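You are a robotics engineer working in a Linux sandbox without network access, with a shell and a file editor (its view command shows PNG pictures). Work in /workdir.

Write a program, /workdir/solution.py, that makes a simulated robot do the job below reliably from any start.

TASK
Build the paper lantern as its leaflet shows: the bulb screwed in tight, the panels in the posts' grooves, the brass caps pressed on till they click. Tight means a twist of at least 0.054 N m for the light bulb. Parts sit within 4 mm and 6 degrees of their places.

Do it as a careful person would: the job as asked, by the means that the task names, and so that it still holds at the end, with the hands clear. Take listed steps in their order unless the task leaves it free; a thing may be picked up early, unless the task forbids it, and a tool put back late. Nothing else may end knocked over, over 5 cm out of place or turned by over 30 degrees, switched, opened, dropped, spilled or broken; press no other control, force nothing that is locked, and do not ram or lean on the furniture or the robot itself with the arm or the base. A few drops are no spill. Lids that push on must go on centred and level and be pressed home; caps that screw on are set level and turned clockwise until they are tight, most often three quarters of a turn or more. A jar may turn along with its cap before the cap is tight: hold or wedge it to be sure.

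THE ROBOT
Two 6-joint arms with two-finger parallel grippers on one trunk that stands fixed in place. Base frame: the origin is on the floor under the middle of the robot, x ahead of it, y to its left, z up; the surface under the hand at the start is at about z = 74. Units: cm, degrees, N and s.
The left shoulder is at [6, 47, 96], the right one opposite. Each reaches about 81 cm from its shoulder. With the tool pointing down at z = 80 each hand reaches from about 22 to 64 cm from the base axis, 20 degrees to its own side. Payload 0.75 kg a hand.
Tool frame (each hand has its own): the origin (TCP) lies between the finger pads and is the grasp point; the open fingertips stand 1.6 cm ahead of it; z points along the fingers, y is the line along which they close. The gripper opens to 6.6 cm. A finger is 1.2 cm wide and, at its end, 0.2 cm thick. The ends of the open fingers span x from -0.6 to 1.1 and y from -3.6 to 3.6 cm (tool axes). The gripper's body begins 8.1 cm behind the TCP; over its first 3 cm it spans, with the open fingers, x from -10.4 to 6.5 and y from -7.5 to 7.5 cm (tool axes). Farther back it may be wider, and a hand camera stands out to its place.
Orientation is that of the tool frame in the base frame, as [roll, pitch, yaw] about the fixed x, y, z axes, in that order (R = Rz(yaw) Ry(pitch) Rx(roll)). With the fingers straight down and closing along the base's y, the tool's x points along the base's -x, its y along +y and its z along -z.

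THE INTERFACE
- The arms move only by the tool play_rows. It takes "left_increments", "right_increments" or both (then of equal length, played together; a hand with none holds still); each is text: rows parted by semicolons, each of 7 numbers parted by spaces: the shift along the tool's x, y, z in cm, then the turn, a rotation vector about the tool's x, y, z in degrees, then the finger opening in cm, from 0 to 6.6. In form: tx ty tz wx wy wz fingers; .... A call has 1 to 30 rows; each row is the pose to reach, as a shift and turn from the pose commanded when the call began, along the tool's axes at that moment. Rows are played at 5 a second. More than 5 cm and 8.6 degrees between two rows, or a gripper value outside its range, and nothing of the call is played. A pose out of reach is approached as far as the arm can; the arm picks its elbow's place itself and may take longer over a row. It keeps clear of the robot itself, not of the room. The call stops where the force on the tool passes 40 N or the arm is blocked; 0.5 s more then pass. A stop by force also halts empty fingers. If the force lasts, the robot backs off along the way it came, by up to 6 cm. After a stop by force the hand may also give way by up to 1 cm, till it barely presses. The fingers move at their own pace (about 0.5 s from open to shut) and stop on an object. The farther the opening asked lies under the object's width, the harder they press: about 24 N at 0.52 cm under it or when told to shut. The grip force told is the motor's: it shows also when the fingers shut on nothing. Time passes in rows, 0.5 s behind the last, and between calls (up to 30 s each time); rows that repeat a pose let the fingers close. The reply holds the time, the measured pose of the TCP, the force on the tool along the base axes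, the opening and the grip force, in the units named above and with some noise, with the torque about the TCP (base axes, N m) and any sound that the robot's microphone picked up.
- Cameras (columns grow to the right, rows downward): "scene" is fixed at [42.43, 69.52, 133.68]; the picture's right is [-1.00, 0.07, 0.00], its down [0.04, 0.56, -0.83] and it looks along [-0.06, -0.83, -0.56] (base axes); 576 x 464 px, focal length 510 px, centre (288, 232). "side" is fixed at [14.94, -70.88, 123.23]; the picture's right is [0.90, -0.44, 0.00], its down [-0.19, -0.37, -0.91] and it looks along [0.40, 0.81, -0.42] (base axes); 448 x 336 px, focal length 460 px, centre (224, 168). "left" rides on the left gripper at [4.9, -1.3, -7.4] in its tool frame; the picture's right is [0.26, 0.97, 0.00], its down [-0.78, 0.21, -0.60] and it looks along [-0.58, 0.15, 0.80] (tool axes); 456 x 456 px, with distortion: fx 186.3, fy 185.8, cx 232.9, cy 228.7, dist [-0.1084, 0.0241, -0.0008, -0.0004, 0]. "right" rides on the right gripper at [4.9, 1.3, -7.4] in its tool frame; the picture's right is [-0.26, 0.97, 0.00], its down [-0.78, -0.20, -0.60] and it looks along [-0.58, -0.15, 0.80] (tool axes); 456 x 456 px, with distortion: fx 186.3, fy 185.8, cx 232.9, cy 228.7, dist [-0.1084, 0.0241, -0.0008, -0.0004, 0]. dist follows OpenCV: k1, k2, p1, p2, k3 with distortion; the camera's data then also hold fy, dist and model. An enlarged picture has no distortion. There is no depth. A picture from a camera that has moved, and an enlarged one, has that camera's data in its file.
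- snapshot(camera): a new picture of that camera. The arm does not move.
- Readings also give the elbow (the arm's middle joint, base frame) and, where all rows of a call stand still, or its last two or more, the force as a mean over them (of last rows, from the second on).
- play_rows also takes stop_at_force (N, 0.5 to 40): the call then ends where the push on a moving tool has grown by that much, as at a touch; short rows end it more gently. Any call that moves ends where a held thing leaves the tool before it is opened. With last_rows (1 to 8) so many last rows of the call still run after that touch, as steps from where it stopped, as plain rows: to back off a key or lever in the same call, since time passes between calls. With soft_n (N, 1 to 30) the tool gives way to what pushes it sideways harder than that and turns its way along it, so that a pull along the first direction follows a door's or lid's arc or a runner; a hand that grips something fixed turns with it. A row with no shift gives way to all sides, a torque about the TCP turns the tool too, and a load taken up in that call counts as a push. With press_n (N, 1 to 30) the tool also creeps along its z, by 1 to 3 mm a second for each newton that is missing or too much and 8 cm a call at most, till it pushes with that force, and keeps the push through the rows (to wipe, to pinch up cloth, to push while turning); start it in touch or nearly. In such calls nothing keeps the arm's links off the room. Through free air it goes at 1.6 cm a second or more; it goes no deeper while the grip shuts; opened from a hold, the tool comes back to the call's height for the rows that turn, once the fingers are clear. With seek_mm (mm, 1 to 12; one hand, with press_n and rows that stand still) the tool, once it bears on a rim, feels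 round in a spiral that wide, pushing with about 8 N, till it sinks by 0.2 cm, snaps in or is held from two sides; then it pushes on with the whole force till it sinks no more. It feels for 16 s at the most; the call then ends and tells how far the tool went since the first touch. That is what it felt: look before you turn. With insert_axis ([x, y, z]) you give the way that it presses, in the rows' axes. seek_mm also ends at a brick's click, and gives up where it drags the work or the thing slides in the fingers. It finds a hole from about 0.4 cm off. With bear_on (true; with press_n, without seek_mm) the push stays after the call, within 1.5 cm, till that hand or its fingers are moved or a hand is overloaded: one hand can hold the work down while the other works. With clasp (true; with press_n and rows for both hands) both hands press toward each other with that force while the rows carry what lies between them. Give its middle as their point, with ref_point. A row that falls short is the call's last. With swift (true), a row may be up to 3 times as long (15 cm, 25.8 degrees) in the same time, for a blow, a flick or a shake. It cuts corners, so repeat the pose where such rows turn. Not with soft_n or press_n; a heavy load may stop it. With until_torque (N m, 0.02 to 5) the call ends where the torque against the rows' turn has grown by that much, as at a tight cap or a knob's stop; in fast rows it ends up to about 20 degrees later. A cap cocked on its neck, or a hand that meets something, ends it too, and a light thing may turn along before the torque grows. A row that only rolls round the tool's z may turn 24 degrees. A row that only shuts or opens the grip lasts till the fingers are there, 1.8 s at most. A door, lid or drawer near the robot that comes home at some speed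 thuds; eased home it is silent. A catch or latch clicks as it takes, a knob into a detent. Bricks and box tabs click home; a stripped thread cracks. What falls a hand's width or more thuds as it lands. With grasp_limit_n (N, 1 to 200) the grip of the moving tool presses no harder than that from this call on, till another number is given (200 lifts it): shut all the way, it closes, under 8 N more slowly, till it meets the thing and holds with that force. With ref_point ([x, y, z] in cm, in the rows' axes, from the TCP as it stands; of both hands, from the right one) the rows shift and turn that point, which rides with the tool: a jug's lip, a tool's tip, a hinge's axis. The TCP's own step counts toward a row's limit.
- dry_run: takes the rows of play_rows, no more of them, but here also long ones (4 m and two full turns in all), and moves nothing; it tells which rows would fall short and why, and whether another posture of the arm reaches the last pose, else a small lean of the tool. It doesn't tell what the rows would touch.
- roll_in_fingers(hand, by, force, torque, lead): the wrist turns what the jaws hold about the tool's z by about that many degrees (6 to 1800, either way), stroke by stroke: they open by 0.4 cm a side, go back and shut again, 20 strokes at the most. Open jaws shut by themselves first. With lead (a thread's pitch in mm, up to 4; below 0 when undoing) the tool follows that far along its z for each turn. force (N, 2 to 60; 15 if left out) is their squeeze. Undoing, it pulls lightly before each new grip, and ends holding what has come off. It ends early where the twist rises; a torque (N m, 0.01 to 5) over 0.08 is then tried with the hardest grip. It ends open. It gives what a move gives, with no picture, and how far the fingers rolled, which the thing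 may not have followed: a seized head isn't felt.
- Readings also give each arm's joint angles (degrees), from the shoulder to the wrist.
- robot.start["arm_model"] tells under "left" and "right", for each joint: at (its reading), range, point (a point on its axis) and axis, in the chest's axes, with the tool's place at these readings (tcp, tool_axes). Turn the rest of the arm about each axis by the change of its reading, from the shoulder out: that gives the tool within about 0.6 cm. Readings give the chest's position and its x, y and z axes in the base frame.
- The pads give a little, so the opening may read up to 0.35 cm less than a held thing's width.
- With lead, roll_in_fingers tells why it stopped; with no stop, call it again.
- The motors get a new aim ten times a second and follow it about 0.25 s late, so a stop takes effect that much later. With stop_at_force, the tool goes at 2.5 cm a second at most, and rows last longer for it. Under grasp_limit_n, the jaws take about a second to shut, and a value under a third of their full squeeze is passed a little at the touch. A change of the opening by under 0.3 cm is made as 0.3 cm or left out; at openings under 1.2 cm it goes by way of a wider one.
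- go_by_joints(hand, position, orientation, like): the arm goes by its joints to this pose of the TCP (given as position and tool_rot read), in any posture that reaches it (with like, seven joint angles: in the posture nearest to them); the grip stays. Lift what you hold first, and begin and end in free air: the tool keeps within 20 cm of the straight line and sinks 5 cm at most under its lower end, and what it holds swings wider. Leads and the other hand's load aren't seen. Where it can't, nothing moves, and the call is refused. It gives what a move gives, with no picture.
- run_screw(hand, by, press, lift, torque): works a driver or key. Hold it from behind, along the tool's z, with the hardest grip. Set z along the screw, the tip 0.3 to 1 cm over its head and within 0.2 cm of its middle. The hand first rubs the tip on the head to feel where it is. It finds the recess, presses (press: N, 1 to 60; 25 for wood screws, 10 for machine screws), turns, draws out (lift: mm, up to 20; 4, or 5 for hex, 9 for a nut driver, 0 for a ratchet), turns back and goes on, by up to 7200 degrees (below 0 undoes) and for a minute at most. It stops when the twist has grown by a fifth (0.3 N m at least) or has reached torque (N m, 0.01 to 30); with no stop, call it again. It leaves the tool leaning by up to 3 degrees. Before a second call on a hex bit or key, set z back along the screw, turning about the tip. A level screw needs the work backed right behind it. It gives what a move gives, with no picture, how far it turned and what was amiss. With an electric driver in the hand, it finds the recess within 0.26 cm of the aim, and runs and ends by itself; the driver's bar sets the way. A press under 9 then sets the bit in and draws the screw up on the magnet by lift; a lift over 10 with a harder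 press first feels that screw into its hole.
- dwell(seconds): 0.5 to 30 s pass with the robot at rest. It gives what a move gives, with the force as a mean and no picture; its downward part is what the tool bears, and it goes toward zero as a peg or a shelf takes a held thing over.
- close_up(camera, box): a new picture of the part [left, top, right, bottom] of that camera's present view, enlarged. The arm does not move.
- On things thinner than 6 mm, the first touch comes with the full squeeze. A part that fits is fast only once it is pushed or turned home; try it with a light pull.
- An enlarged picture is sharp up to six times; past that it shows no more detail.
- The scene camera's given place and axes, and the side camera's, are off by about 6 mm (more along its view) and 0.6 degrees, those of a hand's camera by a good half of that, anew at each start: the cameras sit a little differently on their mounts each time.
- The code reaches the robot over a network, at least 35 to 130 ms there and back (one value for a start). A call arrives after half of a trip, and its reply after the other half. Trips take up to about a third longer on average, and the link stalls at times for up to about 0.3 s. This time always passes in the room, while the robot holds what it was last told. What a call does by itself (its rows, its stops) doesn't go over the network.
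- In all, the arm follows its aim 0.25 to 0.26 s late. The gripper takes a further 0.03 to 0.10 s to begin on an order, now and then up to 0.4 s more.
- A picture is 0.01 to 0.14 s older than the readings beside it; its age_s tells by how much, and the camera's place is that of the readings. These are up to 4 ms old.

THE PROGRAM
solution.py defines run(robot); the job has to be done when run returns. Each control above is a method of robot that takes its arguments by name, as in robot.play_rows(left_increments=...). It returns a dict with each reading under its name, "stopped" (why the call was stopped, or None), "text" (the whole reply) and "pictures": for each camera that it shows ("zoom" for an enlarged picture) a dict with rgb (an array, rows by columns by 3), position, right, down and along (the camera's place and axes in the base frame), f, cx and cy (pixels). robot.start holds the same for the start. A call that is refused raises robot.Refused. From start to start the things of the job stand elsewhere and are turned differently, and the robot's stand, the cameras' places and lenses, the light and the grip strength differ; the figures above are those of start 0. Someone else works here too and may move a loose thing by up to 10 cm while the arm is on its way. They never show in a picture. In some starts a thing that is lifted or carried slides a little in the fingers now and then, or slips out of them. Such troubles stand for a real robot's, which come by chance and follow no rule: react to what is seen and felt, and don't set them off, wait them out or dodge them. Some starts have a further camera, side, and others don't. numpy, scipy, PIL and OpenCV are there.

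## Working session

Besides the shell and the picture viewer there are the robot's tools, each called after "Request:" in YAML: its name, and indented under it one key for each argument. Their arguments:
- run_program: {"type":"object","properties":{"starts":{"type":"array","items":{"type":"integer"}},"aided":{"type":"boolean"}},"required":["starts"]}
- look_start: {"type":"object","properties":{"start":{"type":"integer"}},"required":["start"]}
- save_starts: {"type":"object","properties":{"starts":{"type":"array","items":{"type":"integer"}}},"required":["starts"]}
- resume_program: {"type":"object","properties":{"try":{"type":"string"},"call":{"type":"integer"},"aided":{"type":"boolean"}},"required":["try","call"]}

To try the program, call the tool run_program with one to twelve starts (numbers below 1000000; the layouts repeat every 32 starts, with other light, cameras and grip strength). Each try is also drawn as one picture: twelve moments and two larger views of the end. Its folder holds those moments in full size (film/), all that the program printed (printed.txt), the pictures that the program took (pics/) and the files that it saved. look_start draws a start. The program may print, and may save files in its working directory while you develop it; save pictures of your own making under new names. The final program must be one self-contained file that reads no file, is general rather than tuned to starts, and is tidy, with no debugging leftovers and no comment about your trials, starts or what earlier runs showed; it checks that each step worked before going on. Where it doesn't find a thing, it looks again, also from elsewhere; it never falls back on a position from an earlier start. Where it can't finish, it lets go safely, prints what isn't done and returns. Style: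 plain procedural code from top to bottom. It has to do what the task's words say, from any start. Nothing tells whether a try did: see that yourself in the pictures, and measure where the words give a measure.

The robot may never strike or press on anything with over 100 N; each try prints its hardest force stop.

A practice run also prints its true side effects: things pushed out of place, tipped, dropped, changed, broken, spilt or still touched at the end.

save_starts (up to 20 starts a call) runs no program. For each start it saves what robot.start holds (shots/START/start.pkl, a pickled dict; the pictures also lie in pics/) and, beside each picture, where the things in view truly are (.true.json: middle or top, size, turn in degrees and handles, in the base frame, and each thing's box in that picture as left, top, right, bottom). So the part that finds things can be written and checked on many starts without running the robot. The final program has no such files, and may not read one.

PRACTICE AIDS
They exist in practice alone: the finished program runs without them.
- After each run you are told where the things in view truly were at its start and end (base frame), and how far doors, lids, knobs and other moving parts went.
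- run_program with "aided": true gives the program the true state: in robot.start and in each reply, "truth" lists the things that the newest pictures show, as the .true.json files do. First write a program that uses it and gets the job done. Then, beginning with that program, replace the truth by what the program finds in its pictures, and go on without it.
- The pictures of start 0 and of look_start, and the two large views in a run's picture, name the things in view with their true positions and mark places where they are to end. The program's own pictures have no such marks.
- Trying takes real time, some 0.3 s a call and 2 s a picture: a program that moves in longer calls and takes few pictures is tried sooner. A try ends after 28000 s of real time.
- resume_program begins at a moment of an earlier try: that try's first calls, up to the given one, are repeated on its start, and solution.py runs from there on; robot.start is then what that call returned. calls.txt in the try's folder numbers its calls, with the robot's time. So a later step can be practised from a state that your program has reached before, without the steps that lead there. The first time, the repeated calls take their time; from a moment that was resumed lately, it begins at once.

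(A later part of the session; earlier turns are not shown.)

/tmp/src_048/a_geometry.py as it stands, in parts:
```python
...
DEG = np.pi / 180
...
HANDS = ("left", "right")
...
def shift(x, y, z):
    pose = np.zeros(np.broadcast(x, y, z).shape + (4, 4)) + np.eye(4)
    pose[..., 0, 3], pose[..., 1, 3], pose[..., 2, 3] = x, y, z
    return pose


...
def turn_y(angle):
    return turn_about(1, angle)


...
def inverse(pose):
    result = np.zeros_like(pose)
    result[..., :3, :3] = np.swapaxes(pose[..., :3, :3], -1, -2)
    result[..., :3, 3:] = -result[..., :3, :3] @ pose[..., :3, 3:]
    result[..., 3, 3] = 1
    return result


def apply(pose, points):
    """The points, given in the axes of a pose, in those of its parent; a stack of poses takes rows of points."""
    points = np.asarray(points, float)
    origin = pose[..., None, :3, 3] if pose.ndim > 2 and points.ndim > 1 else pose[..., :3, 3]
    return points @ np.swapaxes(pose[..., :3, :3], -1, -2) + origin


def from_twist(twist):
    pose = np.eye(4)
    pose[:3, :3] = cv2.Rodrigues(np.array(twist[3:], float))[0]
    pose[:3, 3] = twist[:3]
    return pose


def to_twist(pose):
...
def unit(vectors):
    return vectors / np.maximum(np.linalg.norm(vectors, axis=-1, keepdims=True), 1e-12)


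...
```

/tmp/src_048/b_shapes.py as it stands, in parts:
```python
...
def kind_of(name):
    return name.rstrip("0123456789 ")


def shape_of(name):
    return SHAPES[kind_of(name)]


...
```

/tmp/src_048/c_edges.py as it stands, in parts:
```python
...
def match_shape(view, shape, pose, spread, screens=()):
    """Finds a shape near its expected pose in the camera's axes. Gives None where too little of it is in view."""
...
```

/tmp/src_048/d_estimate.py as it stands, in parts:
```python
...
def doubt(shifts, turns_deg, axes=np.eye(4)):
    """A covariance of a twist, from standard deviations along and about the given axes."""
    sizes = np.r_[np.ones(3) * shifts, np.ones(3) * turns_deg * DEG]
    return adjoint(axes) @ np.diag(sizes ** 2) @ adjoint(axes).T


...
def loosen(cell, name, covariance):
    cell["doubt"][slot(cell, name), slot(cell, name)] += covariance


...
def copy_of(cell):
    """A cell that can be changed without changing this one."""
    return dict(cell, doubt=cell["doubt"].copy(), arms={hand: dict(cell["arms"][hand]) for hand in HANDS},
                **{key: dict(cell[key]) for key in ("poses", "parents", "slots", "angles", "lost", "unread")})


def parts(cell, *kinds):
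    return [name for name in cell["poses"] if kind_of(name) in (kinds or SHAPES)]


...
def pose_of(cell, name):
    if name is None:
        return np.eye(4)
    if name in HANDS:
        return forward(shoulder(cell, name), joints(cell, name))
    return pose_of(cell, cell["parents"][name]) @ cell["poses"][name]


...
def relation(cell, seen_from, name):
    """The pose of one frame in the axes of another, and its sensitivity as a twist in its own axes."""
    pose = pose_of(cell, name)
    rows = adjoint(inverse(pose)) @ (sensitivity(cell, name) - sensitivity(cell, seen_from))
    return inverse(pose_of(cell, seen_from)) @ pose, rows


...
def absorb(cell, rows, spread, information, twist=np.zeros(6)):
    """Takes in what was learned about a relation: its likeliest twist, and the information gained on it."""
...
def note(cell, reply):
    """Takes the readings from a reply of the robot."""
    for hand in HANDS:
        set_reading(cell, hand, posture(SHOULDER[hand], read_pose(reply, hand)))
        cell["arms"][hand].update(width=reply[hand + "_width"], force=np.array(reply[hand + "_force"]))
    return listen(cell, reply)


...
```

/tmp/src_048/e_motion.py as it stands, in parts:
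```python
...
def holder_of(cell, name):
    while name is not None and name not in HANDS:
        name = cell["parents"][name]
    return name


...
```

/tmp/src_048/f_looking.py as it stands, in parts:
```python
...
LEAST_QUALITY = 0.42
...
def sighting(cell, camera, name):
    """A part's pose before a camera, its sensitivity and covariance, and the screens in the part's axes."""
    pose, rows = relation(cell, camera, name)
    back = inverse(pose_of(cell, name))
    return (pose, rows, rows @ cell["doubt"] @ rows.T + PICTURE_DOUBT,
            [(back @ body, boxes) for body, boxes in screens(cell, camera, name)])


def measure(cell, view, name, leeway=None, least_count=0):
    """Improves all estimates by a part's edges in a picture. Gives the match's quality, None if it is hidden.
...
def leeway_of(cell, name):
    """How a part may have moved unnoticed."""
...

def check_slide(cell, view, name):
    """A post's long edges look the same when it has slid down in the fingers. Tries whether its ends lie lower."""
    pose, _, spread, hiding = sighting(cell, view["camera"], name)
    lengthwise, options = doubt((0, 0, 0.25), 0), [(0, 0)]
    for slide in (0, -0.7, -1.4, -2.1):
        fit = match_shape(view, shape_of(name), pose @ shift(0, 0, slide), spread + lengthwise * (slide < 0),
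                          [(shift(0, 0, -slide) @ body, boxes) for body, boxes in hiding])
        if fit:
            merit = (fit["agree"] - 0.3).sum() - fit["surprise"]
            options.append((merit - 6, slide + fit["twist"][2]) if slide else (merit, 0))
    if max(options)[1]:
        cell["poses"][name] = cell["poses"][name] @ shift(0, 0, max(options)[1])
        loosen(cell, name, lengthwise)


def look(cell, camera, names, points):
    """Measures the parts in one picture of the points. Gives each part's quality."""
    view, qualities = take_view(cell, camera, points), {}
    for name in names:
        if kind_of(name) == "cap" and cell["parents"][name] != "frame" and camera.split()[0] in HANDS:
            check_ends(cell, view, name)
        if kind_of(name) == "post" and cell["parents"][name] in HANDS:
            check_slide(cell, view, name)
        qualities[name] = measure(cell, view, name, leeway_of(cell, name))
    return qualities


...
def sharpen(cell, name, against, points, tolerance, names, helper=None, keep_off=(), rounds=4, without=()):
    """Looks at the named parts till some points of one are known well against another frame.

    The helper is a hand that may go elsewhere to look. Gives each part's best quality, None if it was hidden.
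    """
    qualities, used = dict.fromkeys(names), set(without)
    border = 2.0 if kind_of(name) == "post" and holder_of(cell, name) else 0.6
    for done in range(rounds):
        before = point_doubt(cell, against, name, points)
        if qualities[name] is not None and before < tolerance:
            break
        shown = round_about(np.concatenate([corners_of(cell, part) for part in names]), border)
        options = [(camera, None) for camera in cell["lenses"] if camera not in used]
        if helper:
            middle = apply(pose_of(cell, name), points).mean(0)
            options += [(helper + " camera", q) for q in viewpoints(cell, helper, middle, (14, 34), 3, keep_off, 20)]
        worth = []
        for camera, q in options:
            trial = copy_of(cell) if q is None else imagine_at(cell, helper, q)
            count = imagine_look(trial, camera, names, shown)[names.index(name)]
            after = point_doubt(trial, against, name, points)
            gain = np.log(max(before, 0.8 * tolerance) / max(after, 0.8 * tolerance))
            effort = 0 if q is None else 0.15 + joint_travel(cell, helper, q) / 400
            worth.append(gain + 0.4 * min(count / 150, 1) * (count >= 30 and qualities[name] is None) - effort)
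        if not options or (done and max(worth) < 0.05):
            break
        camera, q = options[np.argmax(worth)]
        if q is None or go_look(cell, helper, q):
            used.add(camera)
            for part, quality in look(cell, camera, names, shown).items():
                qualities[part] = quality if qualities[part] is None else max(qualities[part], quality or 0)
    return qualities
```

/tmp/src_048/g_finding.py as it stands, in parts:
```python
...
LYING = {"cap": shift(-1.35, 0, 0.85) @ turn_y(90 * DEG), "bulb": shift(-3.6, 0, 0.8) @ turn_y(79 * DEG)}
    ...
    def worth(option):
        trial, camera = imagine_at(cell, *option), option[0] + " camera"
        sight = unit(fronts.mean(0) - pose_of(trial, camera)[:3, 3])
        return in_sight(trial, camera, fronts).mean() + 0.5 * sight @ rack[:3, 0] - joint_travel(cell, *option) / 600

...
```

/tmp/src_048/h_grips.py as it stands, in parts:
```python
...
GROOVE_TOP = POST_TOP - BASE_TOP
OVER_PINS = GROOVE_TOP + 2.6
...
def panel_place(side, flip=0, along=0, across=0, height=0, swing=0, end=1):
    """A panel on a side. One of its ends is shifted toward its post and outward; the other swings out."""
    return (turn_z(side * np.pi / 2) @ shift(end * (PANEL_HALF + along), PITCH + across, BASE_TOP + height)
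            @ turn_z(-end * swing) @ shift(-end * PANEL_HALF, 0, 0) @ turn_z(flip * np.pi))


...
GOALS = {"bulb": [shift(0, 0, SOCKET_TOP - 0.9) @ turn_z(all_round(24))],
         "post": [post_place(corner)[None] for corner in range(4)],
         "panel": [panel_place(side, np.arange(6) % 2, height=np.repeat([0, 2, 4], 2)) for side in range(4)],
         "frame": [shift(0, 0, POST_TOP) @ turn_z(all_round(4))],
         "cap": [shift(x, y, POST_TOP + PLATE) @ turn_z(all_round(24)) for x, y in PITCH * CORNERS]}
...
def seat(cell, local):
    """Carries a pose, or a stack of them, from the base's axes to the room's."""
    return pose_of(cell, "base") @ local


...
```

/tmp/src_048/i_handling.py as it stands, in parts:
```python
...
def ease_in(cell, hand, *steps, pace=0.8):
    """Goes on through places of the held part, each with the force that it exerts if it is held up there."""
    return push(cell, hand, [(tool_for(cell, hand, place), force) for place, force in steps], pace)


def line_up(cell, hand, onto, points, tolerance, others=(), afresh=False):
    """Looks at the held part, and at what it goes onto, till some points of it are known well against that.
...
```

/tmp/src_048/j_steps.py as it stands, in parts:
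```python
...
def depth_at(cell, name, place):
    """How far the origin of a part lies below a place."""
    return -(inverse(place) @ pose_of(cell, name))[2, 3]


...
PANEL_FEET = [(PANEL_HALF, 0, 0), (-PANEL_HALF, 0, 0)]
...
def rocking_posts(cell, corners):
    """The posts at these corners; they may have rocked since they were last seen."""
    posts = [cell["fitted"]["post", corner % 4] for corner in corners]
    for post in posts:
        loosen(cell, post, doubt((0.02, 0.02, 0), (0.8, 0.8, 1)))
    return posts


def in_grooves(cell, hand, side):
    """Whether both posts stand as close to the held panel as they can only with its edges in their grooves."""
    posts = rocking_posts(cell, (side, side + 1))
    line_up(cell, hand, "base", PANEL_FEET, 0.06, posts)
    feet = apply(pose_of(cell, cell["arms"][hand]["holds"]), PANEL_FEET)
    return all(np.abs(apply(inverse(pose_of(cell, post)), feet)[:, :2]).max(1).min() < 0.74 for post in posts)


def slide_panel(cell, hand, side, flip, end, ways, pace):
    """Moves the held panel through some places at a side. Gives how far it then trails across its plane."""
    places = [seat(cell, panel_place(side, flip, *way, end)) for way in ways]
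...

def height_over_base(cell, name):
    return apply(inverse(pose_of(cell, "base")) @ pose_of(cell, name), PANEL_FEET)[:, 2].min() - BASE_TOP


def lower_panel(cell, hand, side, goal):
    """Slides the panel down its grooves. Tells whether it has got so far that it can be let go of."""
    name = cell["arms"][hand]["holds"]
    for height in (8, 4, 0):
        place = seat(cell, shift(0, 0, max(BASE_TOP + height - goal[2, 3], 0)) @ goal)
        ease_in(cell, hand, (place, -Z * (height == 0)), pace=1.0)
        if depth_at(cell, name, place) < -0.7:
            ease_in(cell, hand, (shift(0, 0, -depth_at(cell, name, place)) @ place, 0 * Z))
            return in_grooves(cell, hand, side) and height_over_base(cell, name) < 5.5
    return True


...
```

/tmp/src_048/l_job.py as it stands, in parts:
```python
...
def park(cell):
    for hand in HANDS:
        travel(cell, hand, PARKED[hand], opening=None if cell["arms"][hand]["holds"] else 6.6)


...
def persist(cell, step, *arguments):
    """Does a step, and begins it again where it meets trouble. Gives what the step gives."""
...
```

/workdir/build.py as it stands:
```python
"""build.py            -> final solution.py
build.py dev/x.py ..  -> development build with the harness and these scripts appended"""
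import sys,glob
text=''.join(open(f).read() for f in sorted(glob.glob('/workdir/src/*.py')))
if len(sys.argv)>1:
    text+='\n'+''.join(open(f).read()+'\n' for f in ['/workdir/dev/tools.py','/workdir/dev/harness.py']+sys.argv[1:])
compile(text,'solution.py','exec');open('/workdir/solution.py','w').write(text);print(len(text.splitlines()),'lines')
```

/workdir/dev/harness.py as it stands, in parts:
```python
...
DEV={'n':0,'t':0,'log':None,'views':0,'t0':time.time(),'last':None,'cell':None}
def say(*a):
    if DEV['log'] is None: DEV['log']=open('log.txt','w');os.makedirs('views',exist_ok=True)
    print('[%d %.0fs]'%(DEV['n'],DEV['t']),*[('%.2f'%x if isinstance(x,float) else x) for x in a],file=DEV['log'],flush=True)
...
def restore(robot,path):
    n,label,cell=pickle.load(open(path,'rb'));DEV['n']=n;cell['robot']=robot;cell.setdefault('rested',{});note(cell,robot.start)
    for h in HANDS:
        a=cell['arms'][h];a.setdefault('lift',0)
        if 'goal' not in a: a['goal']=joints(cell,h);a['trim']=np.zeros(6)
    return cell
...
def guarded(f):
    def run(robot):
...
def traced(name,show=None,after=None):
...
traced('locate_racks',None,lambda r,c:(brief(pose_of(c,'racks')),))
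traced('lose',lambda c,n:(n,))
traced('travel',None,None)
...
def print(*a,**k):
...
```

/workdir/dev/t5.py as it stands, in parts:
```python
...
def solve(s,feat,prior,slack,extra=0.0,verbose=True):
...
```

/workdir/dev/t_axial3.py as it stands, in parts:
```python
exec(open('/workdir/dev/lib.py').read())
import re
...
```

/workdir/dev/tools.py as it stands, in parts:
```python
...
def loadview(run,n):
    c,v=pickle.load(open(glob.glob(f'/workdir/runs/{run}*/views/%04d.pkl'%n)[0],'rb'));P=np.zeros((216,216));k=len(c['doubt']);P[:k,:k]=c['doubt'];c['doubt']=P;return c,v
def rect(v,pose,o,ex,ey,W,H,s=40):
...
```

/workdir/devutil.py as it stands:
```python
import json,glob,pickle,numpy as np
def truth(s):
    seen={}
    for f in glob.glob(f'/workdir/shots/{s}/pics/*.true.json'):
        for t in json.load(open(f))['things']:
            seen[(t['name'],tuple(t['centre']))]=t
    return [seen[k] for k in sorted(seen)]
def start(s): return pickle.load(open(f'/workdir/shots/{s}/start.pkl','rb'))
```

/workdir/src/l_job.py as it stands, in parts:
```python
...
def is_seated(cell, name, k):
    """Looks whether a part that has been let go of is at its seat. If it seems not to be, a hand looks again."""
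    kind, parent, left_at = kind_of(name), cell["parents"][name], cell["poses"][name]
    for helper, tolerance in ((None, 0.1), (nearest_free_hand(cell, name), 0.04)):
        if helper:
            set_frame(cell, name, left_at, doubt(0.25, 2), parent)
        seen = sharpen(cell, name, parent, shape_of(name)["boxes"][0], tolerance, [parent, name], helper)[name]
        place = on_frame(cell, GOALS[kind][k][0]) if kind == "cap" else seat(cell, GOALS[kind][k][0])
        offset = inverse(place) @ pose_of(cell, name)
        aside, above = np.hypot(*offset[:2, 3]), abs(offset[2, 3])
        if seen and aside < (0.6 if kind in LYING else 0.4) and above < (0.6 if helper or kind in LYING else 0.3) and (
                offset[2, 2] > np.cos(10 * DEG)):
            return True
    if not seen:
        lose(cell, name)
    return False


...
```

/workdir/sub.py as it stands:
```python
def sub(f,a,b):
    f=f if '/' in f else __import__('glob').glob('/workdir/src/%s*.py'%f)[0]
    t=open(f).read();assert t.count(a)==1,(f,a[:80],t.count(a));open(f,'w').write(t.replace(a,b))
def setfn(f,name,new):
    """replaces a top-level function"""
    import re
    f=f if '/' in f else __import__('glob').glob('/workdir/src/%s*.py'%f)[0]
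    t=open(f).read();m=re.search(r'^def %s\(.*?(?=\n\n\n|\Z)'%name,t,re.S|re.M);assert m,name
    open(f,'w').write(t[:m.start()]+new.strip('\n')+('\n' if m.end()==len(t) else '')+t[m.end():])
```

```bash
cd /workdir && sed -n 1,200p src/d_estimate.py
```

```text
# ---------------------------------------------------------------- where things are: one Kalman filter for all
# Each frame (a shoulder, a camera, a part) has a pose on its parent and six places in the covariance.
# A hand's frame follows from its joints: their readings, a fixed offset and a small passing slack.

SLACK = 0.1 * DEG
JOINT_OFFSETS = DEG * np.array([1.2, 1.0, 0.8, 3.5, 1.5, 1.5])
PICTURE_DOUBT = np.diag([0.008 ** 2] * 3 + [(0.04 * DEG) ** 2] * 3)


def doubt(shifts, turns_deg, axes=np.eye(4)):
    """A covariance of a twist, from standard deviations along and about the given axes."""
    sizes = np.r_[np.ones(3) * shifts, np.ones(3) * turns_deg * DEG]
    return adjoint(axes) @ np.diag(sizes ** 2) @ adjoint(axes).T


def slot(cell, name):
    first = 6 * cell["slots"].setdefault(name, len(cell["slots"]))
    return slice(first, first + 6)


def set_doubt(cell, name, covariance):
    place = slot(cell, name)
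    cell["doubt"][place, :] = cell["doubt"][:, place] = 0
    cell["doubt"][place, place] = covariance


def loosen(cell, name, covariance):
    cell["doubt"][slot(cell, name), slot(cell, name)] += covariance


def set_frame(cell, name, pose, covariance, parent=None):
    cell["poses"][name], cell["parents"][name] = pose, parent
    cell["lost"].pop(name, None)
    set_doubt(cell, name, covariance)


def change_axes(cell, name, change):
    """Gives a frame new axes, which have this pose in its old ones."""
    place, carry = slot(cell, name), adjoint(inverse(change))
    cell["poses"][name] = cell["poses"][name] @ change
    cell["doubt"][place, :] = carry @ cell["doubt"][place, :]
    cell["doubt"][:, place] = cell["doubt"][:, place] @ carry.T


def lose(cell, name):
    """Notes that a part has to be sought. One that has left a hand is put out of the way, under that spot."""
    if cell["parents"][name] in HANDS:
        set_frame(cell, name, shift(*pose_of(cell, name)[:2, 3], TABLE * (name == "base")), doubt(1, 1))
    elif cell["parents"][name]:
        cell["rested"][name] = cell["poses"][name], cell["parents"][name]
    cell["lost"][name] = np.r_[pose_of(cell, name)[:2, 3], TABLE]


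def copy_of(cell):
    """A cell that can be changed without changing this one."""
    return dict(cell, doubt=cell["doubt"].copy(), arms={hand: dict(cell["arms"][hand]) for hand in HANDS},
                **{key: dict(cell[key]) for key in ("poses", "parents", "slots", "angles", "lost", "unread")})


def parts(cell, *kinds):
    return [name for name in cell["poses"] if kind_of(name) in (kinds or SHAPES)]


def joints(cell, hand):
    return cell["arms"][hand]["read"] + cell["angles"][hand + " offsets"] + cell["angles"][hand + " slack"]


def shoulder(cell, hand):
    return cell["poses"][hand + " shoulder"]


def pose_of(cell, name):
    if name is None:
        return np.eye(4)
    if name in HANDS:
        return forward(shoulder(cell, name), joints(cell, name))
    return pose_of(cell, cell["parents"][name]) @ cell["poses"][name]


def sensitivity(cell, name):
    """How the frame moves, as a twist in the base frame, with each entry of the filter."""
    if name is None:
        return np.zeros((6, len(cell["doubt"])))
    if name in HANDS:
        result = sensitivity(cell, name + " shoulder")
        twists = joint_twists(link_poses(shoulder(cell, name), joints(cell, name)))
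        result[:, slot(cell, name + " offsets")] = result[:, slot(cell, name + " slack")] = twists
        return result
    result = sensitivity(cell, cell["parents"][name])
    result[:, slot(cell, name)] += adjoint(pose_of(cell, name))
    return result


def relation(cell, seen_from, name):
    """The pose of one frame in the axes of another, and its sensitivity as a twist in its own axes."""
    pose = pose_of(cell, name)
    rows = adjoint(inverse(pose)) @ (sensitivity(cell, name) - sensitivity(cell, seen_from))
    return inverse(pose_of(cell, seen_from)) @ pose, rows


def point_doubt(cell, seen_from, name, points):
    """The largest standard deviation of any of the points on one frame against another frame."""
    rows = relation(cell, seen_from, name)[1]
    spread = rows @ cell["doubt"] @ rows.T
    levers = [adjoint(shift(*-np.array(point, float)))[:3] for point in points]
    return np.sqrt(max(np.linalg.eigvalsh(lever @ spread @ lever.T)[-1] for lever in levers))


def absorb(cell, rows, spread, information, twist=np.zeros(6)):
    """Takes in what was learned about a relation: its likeliest twist, and the information gained on it."""
    gain = cell["doubt"] @ rows.T @ np.linalg.inv(spread)
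    cell["doubt"] -= gain @ (spread - np.linalg.inv(np.linalg.inv(spread) + information)) @ gain.T
    step = gain @ twist
    cell["doubt"] = (cell["doubt"] + cell["doubt"].T) / 2 + np.diag((0.04 * step) ** 2)
    if twist.any():
        for name in cell["poses"]:
            cell["poses"][name] = cell["poses"][name] @ from_twist(step[slot(cell, name)])
        for name in cell["angles"]:
            cell["angles"][name] = cell["angles"][name] + step[slot(cell, name)]


def set_reading(cell, hand, read):
    """New joint readings. The farther a joint has turned, the less is known of its slack."""
    arm, place = cell["arms"][hand], slot(cell, hand + " slack")
    kept = np.exp(-np.abs(read - arm["read"]) / (15 * DEG))
    arm["read"] = read
    cell["angles"][hand + " slack"] = cell["angles"][hand + " slack"] * kept
    cell["doubt"][place, :] *= kept[:, None]
    cell["doubt"][:, place] *= kept
    loosen(cell, hand + " slack", np.diag((1 - kept ** 2) * SLACK ** 2))


def read_pose(reply, hand):
    roll, pitch, yaw = np.array(reply[hand + "_tool_rot"]) * DEG
    return shift(*reply[hand + "_position"]) @ turn_z(yaw) @ turn_y(pitch) @ turn_x(roll)


def listen(cell, reply):
    """Counts the caps that have snapped on and not popped off again."""
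    heard = " ".join(line for line in reply["text"].splitlines() if line.startswith("heard"))
    cell["snaps"] += heard.count("snap") + heard.count("click") - heard.count("pop")
    return reply


def note(cell, reply):
    """Takes the readings from a reply of the robot."""
    for hand in HANDS:
        set_reading(cell, hand, posture(SHOULDER[hand], read_pose(reply, hand)))
        cell["arms"][hand].update(width=reply[hand + "_width"], force=np.array(reply[hand + "_force"]))
    return listen(cell, reply)


def given_pose(picture):
    pose = shift(*picture["position"])
    left, _, right = np.linalg.svd(np.c_[picture["right"], picture["down"], picture["along"]])
    pose[:3, :3] = left @ right
    return pose


def make_view(camera, picture):
    return {"camera": camera, "rgb": picture["rgb"], "dist": picture.get("dist"),
            "focal": np.array([picture["f"], picture.get("fy", picture["f"])]),
            "centre": np.array([picture["cx"], picture["cy"]]) - 0.5, "size": np.array(picture["rgb"].shape[1::-1])}


def start_cell(robot):
    cell = {"robot": robot, "doubt": np.zeros((216, 216)), "slots": {}, "poses": {}, "parents": {}, "angles": {},
            "arms": {}, "lenses": {}, "scenery": [], "ceiling": [], "reserved": [], "lost": {}, "regripped": [],
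            "unread": {}, "tried": [], "rested": {}, "fitted": {}, "snaps": 0, "random": np.random.default_rng(1)}
    for hand in HANDS:
        read = posture(SHOULDER[hand], read_pose(robot.start, hand))
        cell["arms"][hand] = {"read": read, "aim": read, "opening": 6.6, "holds": None, "lift": 0}
        set_frame(cell, hand + " shoulder", SHOULDER[hand], doubt(0.45, 0.6))
        for name, sizes in ((" offsets", JOINT_OFFSETS), (" slack", np.full(6, SLACK))):
            cell["angles"][hand + name] = np.zeros(6)
            set_doubt(cell, hand + name, np.diag(sizes ** 2))
    for name, picture in robot.start["pictures"].items():
        camera = name + " camera"
        cell["lenses"][camera] = make_view(camera, picture)
        if name in HANDS:
            mount = inverse(read_pose(robot.start, name)) @ given_pose(picture)
            set_frame(cell, camera, mount, doubt((0.35, 0.35, 0.6), 0.35), name)
        else:
            set_frame(cell, camera, given_pose(picture), doubt((0.6, 0.6, 1.3), 0.6))
    note(cell, robot.start)
    return cell
```

```bash
cd /workdir && cat > /tmp/ed40.py <<'E'
from sub import *
s=open('src/f_looking.py').read()
a=s.index('def check_slide'); b=s.index('def look(')
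s=s[:a]+'''def may_slide(cell, name):
    return kind_of(name) in ("post", "panel") and cell["parents"][name] in HANDS


def edge_on(cell, camera, name):
    """From 0 to 1, how nearly a camera looks along a held panel, and so cannot tell how it sits in the fingers."""
    across = abs(unit(relation(cell, name, camera)[0][:3, 3])[1])
    return max(1 - 2 * across, 0) * (kind_of(name) == "panel" and may_slide(cell, name))


def check_hold(cell, view, name):
    """Tries whether a held part has slid down, which its long edges do not show, or else has swung far round."""
    pose, _, spread, hiding = sighting(cell, view["camera"], name)
    held, options = cell["poses"][name], []
    slides = [(shift(0, 0, -way), doubt((0, 0, 0.25 * (way > 0)), 0)) for way in (0, 0.7, 1.4, 2.1)]
    swings = [(inverse(held) @ turn_y(angle * DEG) @ held, leeway_of(cell, name)) for angle in range(-60, 61, 20)]
    for guesses in (slides, swings):
        for move, play in [] if options else guesses:
            fit = match_shape(view, shape_of(name), pose @ move, spread + play,
                              [(inverse(move) @ body, boxes) for body, boxes in hiding])
            if fit and fit["quality"] > (0.55 if play.any() else LEAST_QUALITY):
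                merit = (fit["agree"] - 0.3).sum() - fit["surprise"] - 6 * play.any()
                options.append((merit, move @ from_twist(play @ np.linalg.solve(spread + play, fit["twist"])), play))
    if options:
        _, move, play = max(options, key=lambda option: option[0])
        cell["poses"][name] = held @ move
        loosen(cell, name, play)


'''+s[b:]
open('src/f_looking.py','w').write(s)
sub('f_','''        if kind_of(name) == "post" and cell["parents"][name] in HANDS:
            check_slide(cell, view, name)''','''        if may_slide(cell, name) and edge_on(cell, camera, name) < 0.6:
            check_hold(cell, view, name)''')
sub('f_','''2.0 if kind_of(name) == "post" and holder_of(cell, name) else 0.6''','''2.0 if may_slide(cell, name) else 0.6''')
sub('f_','''            worth.append(gain + 0.4 * min(count / 150, 1) * (count >= 30 and qualities[name] is None) - effort)''',
'''            first_sight = 0.4 * min(count / 150, 1) * (count >= 30) - 2 * edge_on(trial, camera, name) * (done == 0)
            worth.append(gain + first_sight * (qualities[name] is None) - effort)''')
E
PYTHONPATH=/workdir python3 /tmp/ed40.py; cat > dev/t_slide2.py <<'E'
exec(open('/workdir/dev/lib.py').read())
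import sys,re
for run in sys.argv[1:]:
  for d in sorted(glob.glob(f'/workdir/runs/{run}*/')):
    ns=sorted({int(m) for m in re.findall(r'see (\d+) \w+ (?:panel|post)',open(d+'log.txt').read())}); tot=0
    for n in ns:
        if n>720: break
        cell,view=loadview(d.split('/')[-2],n)
        for name in parts(cell,'panel','post'):
            if may_slide(cell,name) and edge_on(cell,view['camera'],name)<0.6:
                tot+=1; a=copy_of(cell); b=copy_of(cell)
                check_hold(b,view,name); t=to_twist(inverse(cell['poses'][name])@b['poses'][name])
                if np.abs(t).max()>1e-6:
                    qa=measure(a,view,name,leeway_of(a,name)); qb=measure(b,view,name,leeway_of(b,name))
                    u=to_twist(inverse(a['poses'][name])@b['poses'][name])
                    print(d.split('/')[-2][4:],n,view['camera'].split()[0],name,'q %.2f -> %.2f'%(qa or 0,qb or 0),u[:3],(u[3:]/DEG).round(0),flush=True)
    print(d.split('/')[-2],tot,'views',flush=True)
E
(timeout 560 python3 dev/t_slide2.py 048 > /tmp/o1.txt 2>&1 &) ; timeout 560 python3 dev/t_slide2.py 047 046 044_start58 > /tmp/o2.txt 2>&1; sleep 5; cat /tmp/o1.txt /tmp/o2.txt | grep -v views; cat /tmp/o1.txt /tmp/o2.txt | grep -c views
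```

```text
start130 237 right post 3 q 0.58 -> 0.64 [ 0.    0.01 -0.68] [-0.  0.  0.]
start130 343 right panel 3 q 0.69 -> 0.80 [0.04 0.   0.05] [-0.  0.  1.]
start133 258 left post 3 q 0.77 -> 0.79 [ 0.46  0.07 -0.01] [ 0. -1.  0.]
start133 259 scene post 3 q 0.55 -> 0.71 [ 0.03  0.01 -1.4 ] [ 0. -0.  0.]
start137 263 left post 3 q 0.77 -> 0.78 [-0.41 -0.07 -0.14] [-0.  2. -0.]
start137 272 right post 3 q 0.72 -> 0.69 [ 0.06 -0.03  0.01] [-0. -0. -0.]
start137 364 left panel 3 q 0.58 -> 0.77 [ 0.01 -0.   -0.28] [-0. -0.  0.]
start138 337 scene panel 4 q 0.75 -> 0.72 [-0.18  0.03 -0.04] [ 0. -0. -1.]
start138 377 right panel 3 q 0.75 -> 0.84 [-0.53  0.15  0.2 ] [ 0.  1. -1.]
start139 306 scene post 4 q 0.86 -> 0.88 [-0.25  0.48 -0.27] [2. 1. 0.]
start139 432 right panel 3 q 0.76 -> 0.81 [ 0.29 -0.18 -0.28] [-1. -1.  0.]
start139 433 scene panel 3 q 0.61 -> 0.75 [-0.03 -0.01 -0.68] [-0.  0.  0.]
start139 437 scene panel 3 q 0.79 -> 0.80 [-0.13  0.04 -0.46] [-0. -0.  0.]
start139 457 right panel 3 q 0.65 -> 0.58 [ 0.06 -0.06 -1.02] [-0. -1. -0.]
start140 326 scene post 1 q 0.69 -> 0.67 [-0.01  0.02 -0.07] [0. 0. 1.]
start140 373 scene panel 2 q 0.53 -> 0.64 [-0.12  0.38 -0.48] [ 2.  1. -0.]
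start143 250 left post 4 q 0.67 -> 0.68 [-0.16 -0.04  0.32] [-0.  1. -0.]
start143 452 scene panel 3 q 0.56 -> 0.65 [-0.46  0.05  0.03] [ 0.  1. -1.]
start145 341 scene panel 2 q 0.74 -> 0.76 [ 0.13 -0.04 -2.22] [-0. -0.  0.]
start145 343 scene panel 2 q 0.62 -> 0.86 [-0.14 -0.11 -2.11] [-0.  0.  0.]
start145 352 scene panel 2 q 0.00 -> 0.83 [6.11 0.08 1.08] [  0. -32.   1.]
start145 353 left panel 2 q 0.00 -> 0.65 [4.56 0.21 3.46] [  1. -32.   1.]
start145 356 scene panel 2 q 0.00 -> 0.71 [3.99 0.05 3.69] [ -1. -30.   3.]
start145 357 left panel 2 q 0.00 -> 0.71 [5.73 0.33 0.45] [  0. -30.   4.]
start145 359 left panel 2 q 0.00 -> 0.74 [5.85 0.43 0.58] [  1. -30.   3.]
start145 361 scene panel 2 q 0.00 -> 0.73 [ 4.65 -0.07  4.75] [ -1. -37.   3.]
start145 362 left panel 2 q 0.00 -> 0.77 [6.93 0.46 1.63] [  1. -37.   3.]
start145 365 left panel 2 q 0.00 -> 0.76 [6.35 0.14 1.07] [ -1. -34.   4.]
start145 366 scene panel 2 q 0.00 -> 0.71 [ 4.32 -0.18  4.24] [ -3. -34.   4.]
start145 368 left panel 2 q 0.00 -> 0.78 [6.41 0.26 1.15] [ -1. -34.   5.]
start145 373 side panel 2 q 0.00 -> 0.64 [4.74 0.19 3.75] [ -1. -34.   3.]
start145 376 left panel 2 q 0.00 -> 0.57 [ 4.97 -0.16  3.57] [ -2. -35.   3.]
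start145 377 side panel 2 q 0.00 -> 0.75 [6.49 0.1  1.13] [ -1. -34.   4.]
start145 381 scene panel 2 q 0.00 -> 0.76 [ 6.02 -0.09  1.62] [ -2. -34.   4.]
start145 382 side panel 2 q 0.00 -> 0.81 [6.31 0.11 1.15] [ -2. -34.   5.]
start145 387 side panel 2 q 0.00 -> 0.60 [6.63 0.59 2.62] [ -0. -39.   7.]
start146 259 scene post 4 q 0.70 -> 0.77 [-0.35 -0.15  0.33] [-1.  2.  0.]
start123 342 scene panel 1 q 0.81 -> 0.81 [ 0.01  0.   -0.08] [ 0.  0. -0.]
start128 187 scene post 1 q 0.66 -> 0.66 [-0.01 -0.    0.32] [ 0. -1.  0.]
start128 192 side post 1 q 0.77 -> 0.78 [-0.2   0.07 -0.06] [0. 1. 1.]
start130 296 left post 4 q 0.75 -> 0.57 [  0.72 -12.5    7.84] [-67.  -2.   3.]
start130 413 side panel 4 q 0.81 -> 0.84 [0.1  0.06 0.04] [ 0. -0.  0.]
start131 272 scene post 1 q 0.77 -> 0.84 [ 0.35 -0.16  0.06] [-1. -2.  0.]
start131 333 scene post 3 q 0.73 -> 0.88 [ 0.01  0.02 -0.42] [-0. -0. -0.]
start132 263 scene post 2 q 0.49 -> 0.62 [-0.06  0.72 -1.85] [ 4. -0.  0.]
start132 266 left post 2 q 0.76 -> 0.75 [ 0.   -0.03 -0.  ] [-0. -0. -1.]
start132 267 scene post 2 q 0.67 -> 0.66 [ 0.    0.01 -0.03] [ 0. -0. -0.]
start132 290 right post 2 q 0.89 -> 0.92 [-0.   -0.   -0.92] [-0. -0.  0.]
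start132 292 right post 2 q 0.80 -> 0.87 [-0.01 -0.   -0.99] [-0.  0.  0.]
start132 294 right post 2 q 0.81 -> 0.87 [ 0.   -0.   -0.97] [-0. -0.  0.]
start132 295 left post 2 q 0.78 -> 0.78 [ 0.01 -0.01 -0.01] [-0. -0. -0.]
start133 225 side post 4 q 0.52 -> 0.74 [ 0.92 -0.09 -2.1 ] [-0. -6. -1.]
start133 226 scene post 4 q 0.71 -> 0.82 [ 0.01 -0.   -2.07] [-0. -0.  0.]
start133 230 left post 4 q 0.82 -> 0.82 [-0.    0.01  0.  ] [ 0. -0.  0.]
start133 231 scene post 4 q 0.73 -> 0.85 [-0.  0. -2.] [-0.  0.  0.]
start133 235 scene post 4 q 0.63 -> 0.81 [ 0.07 -0.09 -2.05] [-0. -0. -0.]
start133 236 left post 4 q 0.56 -> 0.84 [-0.04 -0.03 -2.06] [-0.  0.  0.]
start133 240 scene post 4 q 0.67 -> 0.84 [-0.15  0.36 -1.58] [2. 1. 0.]
start133 241 right post 4 q 0.71 -> 0.92 [-0.04 -0.05 -1.38] [-0.  0. -0.]
start133 242 left post 4 q 0.62 -> 0.84 [ 0.04  0.02 -1.62] [ 0.  0. -0.]
start133 249 scene post 4 q 0.73 -> 0.86 [ 0.19 -0.39 -0.75] [-2. -1. -0.]
start133 288 left post 3 q 0.69 -> 0.80 [-0.22 -0.01 -2.03] [-0.  2. -1.]
start133 291 left post 3 q 0.55 -> 0.68 [ 0.25  0.07 -2.09] [ 0. -2. -1.]
start133 296 scene post 3 q 0.70 -> 0.81 [ 0.21 -0.44 -1.66] [-2. -1.  0.]
start133 297 left post 3 q 0.71 -> 0.60 [-1.52 -0.43 -0.23] [-2.  7.  3.]
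start133 308 side post 3 q 0.64 -> 0.66 [ 0.02  0.04 -0.28] [0. 0. 0.]
start133 309 scene post 3 q 0.62 -> 0.84 [ 0.02 -0.08 -1.98] [-0. -0. -0.]
start133 316 scene post 3 q 0.73 -> 0.75 [ 0.01  0.01 -1.43] [ 0. -0.  0.]
start134 350 right panel 1 q 0.78 -> 0.79 [ 0.03 -0.01 -0.12] [ 0.  0. -0.]
start135 252 scene post 2 q 0.65 -> 0.66 [ 0.   -0.05 -0.18] [-0.  0. -0.]
start112 228 scene post 3 q 0.60 -> 0.73 [-0.01 -0.   -0.18] [0. 0. 0.]
start113 242 scene post 4 q 0.82 -> 0.83 [ 0.19 -0.2  -0.44] [-1. -1. -0.]
start118 228 side post 4 q 0.00 -> 0.59 [-3.6   0.25  0.55] [ 1. 24. -2.]
start119 209 scene post 3 q 0.71 -> 0.78 [ 0.01  0.   -0.15] [ 0. -0.  0.]
start81 207 scene post 3 q 0.64 -> 0.64 [-0.    0.01 -0.  ] [ 0.  0. -0.]
start58 360 side panel 3 q 0.55 -> 0.69 [-0.17 -0.27 -0.31] [-1.  0. -1.]
start58 382 side panel 4 q 0.00 -> 0.79 [-0.05 -0.01 -0.32] [ 0. -0. -0.]
start58 446 side panel 4 q 0.00 -> 0.87 [7.28 0.   2.28] [  0. -35.  -0.]
start58 447 right panel 4 q 0.00 -> 0.62 [ 7.38 -0.18  2.65] [ -1. -36.   0.]
start58 449 scene panel 4 q 0.00 -> 0.70 [7.13 0.19 2.39] [  1. -35.  -1.]
start58 451 right panel 4 q 0.00 -> 0.86 [7.14 0.09 2.39] [  0. -35.  -0.]
start58 453 right panel 4 q 0.00 -> 0.81 [7.12 0.1  2.47] [  0. -35.  -0.]
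start58 455 right panel 4 q 0.00 -> 0.90 [7.09 0.09 2.48] [  0. -35.  -0.]
start58 458 right panel 4 q 0.00 -> 0.79 [ 7.17 -0.11  2.27] [ -1. -36.  -0.]
start58 459 side panel 4 q 0.00 -> 0.93 [ 7.33 -0.34  2.56] [ -1. -35.  -1.]
start58 460 scene panel 4 q 0.00 -> 0.66 [7.19 0.24 2.45] [  1. -36.   1.]
start58 462 right panel 4 q 0.00 -> 0.79 [11.02 -0.36  6.26] [  1. -56.  -6.]
start58 464 right panel 4 q 0.00 -> 0.80 [10.84 -0.12  6.27] [  2. -56.  -6.]
start58 478 side panel 4 q 0.00 -> 0.86 [10.97 -0.39  6.33] [  1. -56.  -5.]
start58 479 scene panel 4 q 0.00 -> 0.84 [10.82  0.11  6.44] [  2. -56.  -3.]
start58 483 right panel 4 q 0.00 -> 0.89 [10.48 -0.63  6.38] [ -1. -57.  -6.]
start58 489 side panel 4 q 0.00 -> 0.84 [10.93 -0.55  6.31] [ -0. -57.  -5.]
start58 492 right panel 4 q 0.00 -> 0.70 [10.87 -0.11  6.46] [  1. -57.  -3.]
start58 493 side panel 4 q 0.00 -> 0.85 [11.04 -0.4   6.46] [  0. -57.  -5.]
start58 495 right panel 4 q 0.00 -> 0.79 [10.85 -0.35  6.45] [  1. -57.  -6.]
start58 502 side panel 4 q 0.00 -> 0.65 [13.16 -2.11  5.6 ] [ -6. -58.  -9.]
start58 505 side panel 4 q 0.00 -> 0.63 [13.21 -1.99  5.71] [ -5. -58.  -8.]
start58 508 right panel 4 q 0.00 -> 0.69 [13.65 -1.08  4.86] [ -3. -58.  -4.]
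37
```

```bash
cd /workdir && cat > /tmp/ed41.py <<'E'
from sub import *
setfn('f_','check_hold','''def measure_slip(cell, view, name):
    """Tries whether a held part has slid down, which its long edges do not show, or a panel has swung far round.

    If so, improves the estimates and gives the match's quality.
    """
    pose, _, spread, hiding = sighting(cell, view["camera"], name)
    held, options = cell["poses"][name], []
    slides = [(shift(0, 0, -way), doubt((0, 0, 0.25 * (way > 0)), 0)) for way in (0, 0.7, 1.4, 2.1)]
    swings = [(inverse(held) @ turn_y(angle * DEG) @ held, leeway_of(cell, name))
              for angle in range(-60, 61, 20) if kind_of(name) == "panel"]
    for guesses in (slides, swings):
        for move, play in [] if options else guesses:
            fit = match_shape(view, shape_of(name), pose @ move, spread + play,
                              [(inverse(move) @ body, boxes) for body, boxes in hiding])
            if fit and fit["quality"] > (0.55 if play.any() else LEAST_QUALITY):
                options.append(((fit["agree"] - 0.3).sum() - fit["surprise"] - 6 * play.any(), move, play, fit))
    _, move, play, fit = max(options, key=lambda option: option[0], default=(0, *slides[0], None))
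    if not play.any():
        return None
    cell["poses"][name] = held @ move
    loosen(cell, name, play)
    absorb(cell, *sighting(cell, view["camera"], name)[1:3], fit["information"], fit["twist"])
    return fit["quality"]
''')
sub('f_','''        if may_slide(cell, name) and edge_on(cell, camera, name) < 0.6:
            check_hold(cell, view, name)
        qualities[name] = measure(cell, view, name, leeway_of(cell, name))''','''        slipped = may_slide(cell, name) and edge_on(cell, camera, name) < 0.6 and measure_slip(cell, view, name)
        qualities[name] = slipped or measure(cell, view, name, leeway_of(cell, name))''')
E
PYTHONPATH=/workdir python3 /tmp/ed41.py; python3 - <<'E'
s=open('/workdir/dev/t_slide2.py').read()
s=s.replace("check_hold(b,view,name);","qb=measure_slip(b,view,name);").replace("; qb=measure(b,view,name,leeway_of(b,name))","")
open('/workdir/dev/t_slide2.py','w').write(s)
s=open('/workdir/dev/harness.py').read()
s=s.replace("traced('lose',","""_measure_slip=measure_slip
def measure_slip(cell,view,name):
    b=cell['poses'][name];q=_measure_slip(cell,view,name)
    if q:
        t=to_twist(inverse(b)@cell['poses'][name]);say('   see',view['id'],view['camera'].split()[0],name,'q%.2f SLIP'%q,t[:3],(t[3:]/DEG).round(1))
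    return q
traced('lose',""")
open('/workdir/dev/harness.py','w').write(s)
E
cat lg; (timeout 560 python3 dev/t_slide2.py 048 > /tmp/o1.txt 2>&1 &) ; timeout 560 python3 dev/t_slide2.py 047 046 > /tmp/o2.txt 2>&1; sleep 5; cat /tmp/o1.txt /tmp/o2.txt | grep -v views | grep -vE "start145 3[5-8]|start133 2[2-4]"; cat /tmp/o1.txt /tmp/o2.txt | grep -c views
```

```text
#!/bin/bash
# lg RUN [see] : the log of a run, without the ordinary sightings
for f in /workdir/runs/$1*/log.txt; do echo "== $f"; if [ -n "$2" ]; then cat $f; else awk '!/   see /||/REJECTED|WIDER/' $f; fi | sed 's/np.float64//g' | cut -c1-230; done
start130 237 right post 3 q 0.58 -> 0.64 [ 0.    0.01 -0.7 ] [-0.  0.  0.]
start130 343 right panel 3 q 0.69 -> 0.80 [ 0.04 -0.01  0.05] [-0.  0.  1.]
start133 258 left post 3 q 0.77 -> 0.79 [ 0.47  0.07 -0.01] [ 0. -1.  0.]
start133 259 scene post 3 q 0.55 -> 0.71 [ 0.03  0.01 -1.4 ] [ 0. -0.  0.]
start137 263 left post 3 q 0.77 -> 0.78 [ 0.39  0.04 -0.18] [ 0. -1.  0.]
start137 272 right post 3 q 0.72 -> 0.66 [ 0.05 -0.04  0.02] [-0.  0. -1.]
start137 364 left panel 3 q 0.58 -> 0.78 [ 0.02 -0.   -0.29] [-0. -0.  0.]
start138 337 scene panel 4 q 0.75 -> 0.72 [-0.18  0.03 -0.06] [ 0. -0. -1.]
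start138 377 right panel 3 q 0.75 -> 0.84 [-0.55  0.16  0.1 ] [ 0.  1. -1.]
start139 306 scene post 4 q 0.86 -> 0.88 [-0.25  0.45 -0.33] [2. 1. 0.]
start139 432 right panel 3 q 0.76 -> 0.81 [ 0.29 -0.18 -0.29] [-1. -1.  0.]
start139 433 scene panel 3 q 0.61 -> 0.75 [-0.03 -0.   -0.68] [-0.  0.  0.]
start139 437 scene panel 3 q 0.79 -> 0.80 [-0.13  0.04 -0.47] [-0. -0.  0.]
start139 457 right panel 3 q 0.65 -> 0.75 [-0.56  0.02 -0.65] [ 1.  3. -6.]
start140 326 scene post 1 q 0.69 -> 0.81 [-0.02  0.06 -0.12] [0. 0. 2.]
start140 373 scene panel 2 q 0.53 -> 0.64 [-0.12  0.38 -0.46] [ 2.  1. -0.]
start143 250 left post 4 q 0.67 -> 0.74 [-0.08 -0.03  0.15] [-0.  0. -0.]
start143 452 scene panel 3 q 0.56 -> 0.56 [ 0. -0. -0.] [0. 0. 0.]
start145 341 scene panel 2 q 0.74 -> 0.76 [ 0.12 -0.04 -2.23] [-0. -0.  0.]
start145 343 scene panel 2 q 0.62 -> 0.85 [-0.14 -0.11 -2.12] [-0.  0.  0.]
start146 259 scene post 4 q 0.70 -> 0.78 [-0.35 -0.15  0.28] [-1.  1.  0.]
start123 342 scene panel 1 q 0.81 -> 0.81 [ 0.02 -0.   -0.1 ] [ 0.  0. -0.]
start128 187 scene post 1 q 0.66 -> 0.62 [ 0.91  0.51 -0.3 ] [ 2. -5.  1.]
start130 413 side panel 4 q 0.81 -> 0.84 [ 0.08  0.07 -0.  ] [ 0. -0.  0.]
start131 272 scene post 1 q 0.77 -> 0.84 [ 0.38 -0.16  0.02] [-1. -2.  0.]
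start131 333 scene post 3 q 0.73 -> 0.88 [ 0.01  0.02 -0.45] [-0. -0. -0.]
start132 263 scene post 2 q 0.49 -> 0.62 [-0.06  0.73 -1.9 ] [4. 0. 0.]
start132 266 left post 2 q 0.76 -> 0.75 [ 0.   -0.03 -0.  ] [-0. -0. -1.]
start132 290 right post 2 q 0.89 -> 0.92 [ 0.   -0.02 -0.87] [-0. -0.  0.]
start132 292 right post 2 q 0.80 -> 0.87 [-0.01  0.   -0.93] [-0.  0. -0.]
start132 294 right post 2 q 0.81 -> 0.87 [-0.01 -0.   -0.97] [-0.  0.  0.]
start132 295 left post 2 q 0.78 -> 0.78 [ 0.01 -0.   -0.01] [-0. -0. -0.]
start133 288 left post 3 q 0.69 -> 0.80 [-0.22 -0.01 -2.03] [-0.  2. -1.]
start133 291 left post 3 q 0.55 -> 0.68 [ 0.11  0.05 -2.09] [ 0. -1. -1.]
start133 296 scene post 3 q 0.70 -> 0.80 [ 0.21 -0.43 -1.61] [-2. -1.  0.]
start133 297 left post 3 q 0.71 -> 0.60 [-1.37 -0.38 -0.09] [-1.  6.  3.]
start133 309 scene post 3 q 0.62 -> 0.84 [ 0.02 -0.08 -1.99] [-0. -0. -0.]
start133 316 scene post 3 q 0.73 -> 0.75 [ 0.02  0.01 -1.43] [ 0. -0.  0.]
start134 350 right panel 1 q 0.78 -> 0.80 [ 0.04 -0.01 -0.14] [ 0. -0. -0.]
start135 252 scene post 2 q 0.65 -> 0.66 [ 0.   -0.05 -0.18] [-0.  0. -0.]
start112 228 scene post 3 q 0.60 -> 0.72 [-0.01  0.   -0.22] [0. 0. 0.]
start113 242 scene post 4 q 0.82 -> 0.83 [ 0.19 -0.2  -0.45] [-1. -1. -0.]
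36
```

```bash
cd /workdir && cat > /tmp/ed42.py <<'E'
from sub import *
setfn('j_','in_grooves','''def in_grooves(cell, hand, side):
    """Whether both posts stand as close to the held panel as they can only with its edges in their grooves."""
    name, posts = cell["arms"][hand]["holds"], rocking_posts(cell, (side, side + 1))
    line_up(cell, hand, "base", PANEL_FEET, 0.06, posts)
    for post, up in itertools.product(posts, (0, GROOVE_TOP - height_over_base(cell, name))):
        edges = apply(relation(cell, post, name)[0] @ shift(0, 0, up), PANEL_FEET)
        if np.abs(edges[:, :2]).max(1).min() > 0.74 + 0.025 * up:
            return False
    return True
''')
s=open('src/j_steps.py').read()
a=s.index('def height_over_base'); b=s.index('def lower_panel')
f=s[a:b]; s=s[:a]+s[b:]
s=s.replace('def in_grooves(',f+'def in_grooves(')
open('src/j_steps.py','w').write(s)
sub('j_','if depth_at(cell, name, place) < -0.7:\n            ease_in(cell, hand, (shift(0, 0, -depth','if depth_at(cell, name, place) < (-0.7 if height else -0.33):\n            ease_in(cell, hand, (shift(0, 0, -depth')
sub('l_','''        if seen and aside < (0.6 if kind in LYING else 0.4) and above < (0.6 if helper or kind in LYING else 0.3) and (
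                offset[2, 2] > np.cos(10 * DEG)):
            return True''','''        limit = 0.6 if kind in LYING else 0.38 if helper else 0.3
        if seen and aside < max(limit, 0.4) and above < limit and offset[2, 2] > np.cos(10 * DEG):
            return True''')
E
PYTHONPATH=/workdir python3 /tmp/ed42.py; cat dev/s_full.py; cat dev/e13.py | head -40; grep -n "335\|336\|345 " runs/048_start143/calls.txt | head -5
```

```text
_survey=survey
def survey(cell):
    try: _survey(cell)
    finally:
        if 'base' in cell['poses'] and 'racks' in cell['poses']: compare(cell)
    checkpoint(cell,'surveyed')
import inspect
def caller(n=2): return sys._getframe(n).f_code.co_name
_push=push
def push(c,h,s,*a,**k):
    r=_push(c,h,s,*a,**k)
    if caller()=='bear_on_cap': say('  press tips mm',((apply(pose_of(c,h),TIPS)-apply(s[-1][0],TIPS))*10).round(1),apply(pose_of(c,h),TIPS),'F',s[-1][1],'read',c['arms'][h]['force'],'w',c['arms'][h]['width'],r[h+'_grasp_force'])
    return r
traced('roll_wrist',None,lambda r,c,h,a,**k:('%.0f'%(a/DEG),'tq',r[h+'_ft_torque'][2],'w',r[h+'_width'],'g',r[h+'_grasp_force'],'Fz',r[h+'_force'][2],'z',r[h+'_position'][2]))
traced('turn_bulb',lambda c,h,s:('bulb z %.2f'%c['poses']['bulb'][2,3],'base',brief(pose_of(c,'base'))),lambda r,*a:(r,))
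traced('watch_base',None,lambda r,c,h:(r and round(r,2),brief(pose_of(c,'base'))))
traced('find_turned',None,lambda r,c:(r,))
traced('is_at',None,lambda r,c,*a,**k:(a[0],r))
traced('pressing_pose',None,lambda r,c,n:(r[0],'opening',r[2],'x',r[1][:3,0],'y',r[1][:3,1],'z',r[1][:3,2]))
traced('cap_gap',None,lambda r,c,n:(n,'gap mm %.2f'%(10*r),'sd %.3f'%point_doubt(c,'frame',n,[(0,0,0)]),'snaps',c['snaps']))
traced('keep_site',lambda c,s:('site',brief(s),'base',brief(pose_of(c,'base'))))
traced('regrip',lambda c,h,g,p:(h,brief(p),lean_of(p@inverse(c['poses'][held(c,h)])),'->',lean_of(p@GRIPS[kind_of(held(c,h))]['taken'][g])))
run=guarded(run)
exec(open('/workdir/dev/s_full.py').read())
def go(robot):
    cell=restore(robot,'/workdir/runs/032_start33/cp_0278.pkl');cell['snaps']=0;cell.setdefault('tried',[])
    for kind in ('post','panel'):
        name,k=next_pair(cell,kind)
        goals=seat(cell,GOALS[kind][k])
        score,hand,grip,goal=best_move(cell,name,goals,drop_costs(goals),RISE[kind])
        G=GRIPS[kind];taking=ease_of_taking(cell,hand,name)
        ch=inverse(G['taken'][grip])@G['taken']
        ang=np.arccos(np.clip(ch[:,2,2],-1,1))/DEG
        other=np.argmax(np.where((ch[:,1,1]>.9)&(np.linalg.norm(ch[:,:3,3],axis=1)<1.6)&(ang>25),taking,-np.inf))
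        say('planned',grip,'other',other,ang[other],taking[other])
        pick_up(cell,hand,name,other)
        t=time.process_time();r=best_regrip(cell,name,goals);say('best_regrip',r[:3],time.process_time()-t)
        regrip(cell,hand,*r[2:])
        say('after',rel(cell,name,pose_of(cell,hand)@inverse(G['held'][r[2]])))
        persist(cell,fit_next,kind)
    park(cell)
run=guarded(go)
168:168 336.0 s play_rows
335:335 635.0 s close_up
336:336 637.0 s play_rows
345:345 648.1 s close_up
1088:1088 2335.2 s close_up
```

```bash
cd /workdir && cat > dev/e14.py <<'E'
exec(open('/workdir/dev/s_full.py').read())
def from_view(robot,run,n):
    cell,_=loadview(run,n);DEV['n']=n;cell['robot']=robot;note(cell,robot.start);return cell
def go(robot):
    t=robot.start['time_s'];say('time',t)
    if abs(t-634.5)<2 and robot.start['left_width']<1:
        cell=from_view(robot,'048_start143',335);name='panel 2'
        k=int(pose_of(cell,name)[:3,0]@seat(cell,panel_place(1))[:3,0]<0)
        ok=lower_panel(cell,'left',1,GOALS['panel'][1][k]);say('lowered',ok)
        rise=OVER_PINS+0.7-height_over_base(cell,name)
        ease_in(cell,'left',(shift(0,0,rise)@pose_of(cell,name),0*Z),pace=1.0)
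    elif abs(t-647)<2:
        cell=restore(robot,'/workdir/runs/048_start143/cp_0345.pkl');del cell['fitted']['panel',1]
    elif abs(t-634.5)<2:
        cell=from_view(robot,'048_start145',340)
        line_up(cell,'right',None,shape_of('panel 2')['boxes'][0],0.25)
    elif abs(t-657)<2:
        cell=from_view(robot,'048_start145',352);name='panel 2'
        say(in_grooves(cell,'right',cell['bound for']))
        rise=OVER_PINS+0.7-height_over_base(cell,name)
        ease_in(cell,'right',(shift(0,0,rise)@pose_of(cell,name),0*Z),pace=1.0)
    persist(cell,fit_next,'panel')
    park(cell)
run=guarded(go)
E
python3 build.py dev/e14.py; sed -n '333p;343p' runs/048_start143/calls.txt; sed -n '339p;351p' runs/048_start145/calls.txt
```

```text
3269 lines
333 634.4 s play_rows
343 647.3 s play_rows
339 634.1 s play_rows
351 656.7 s play_rows
```

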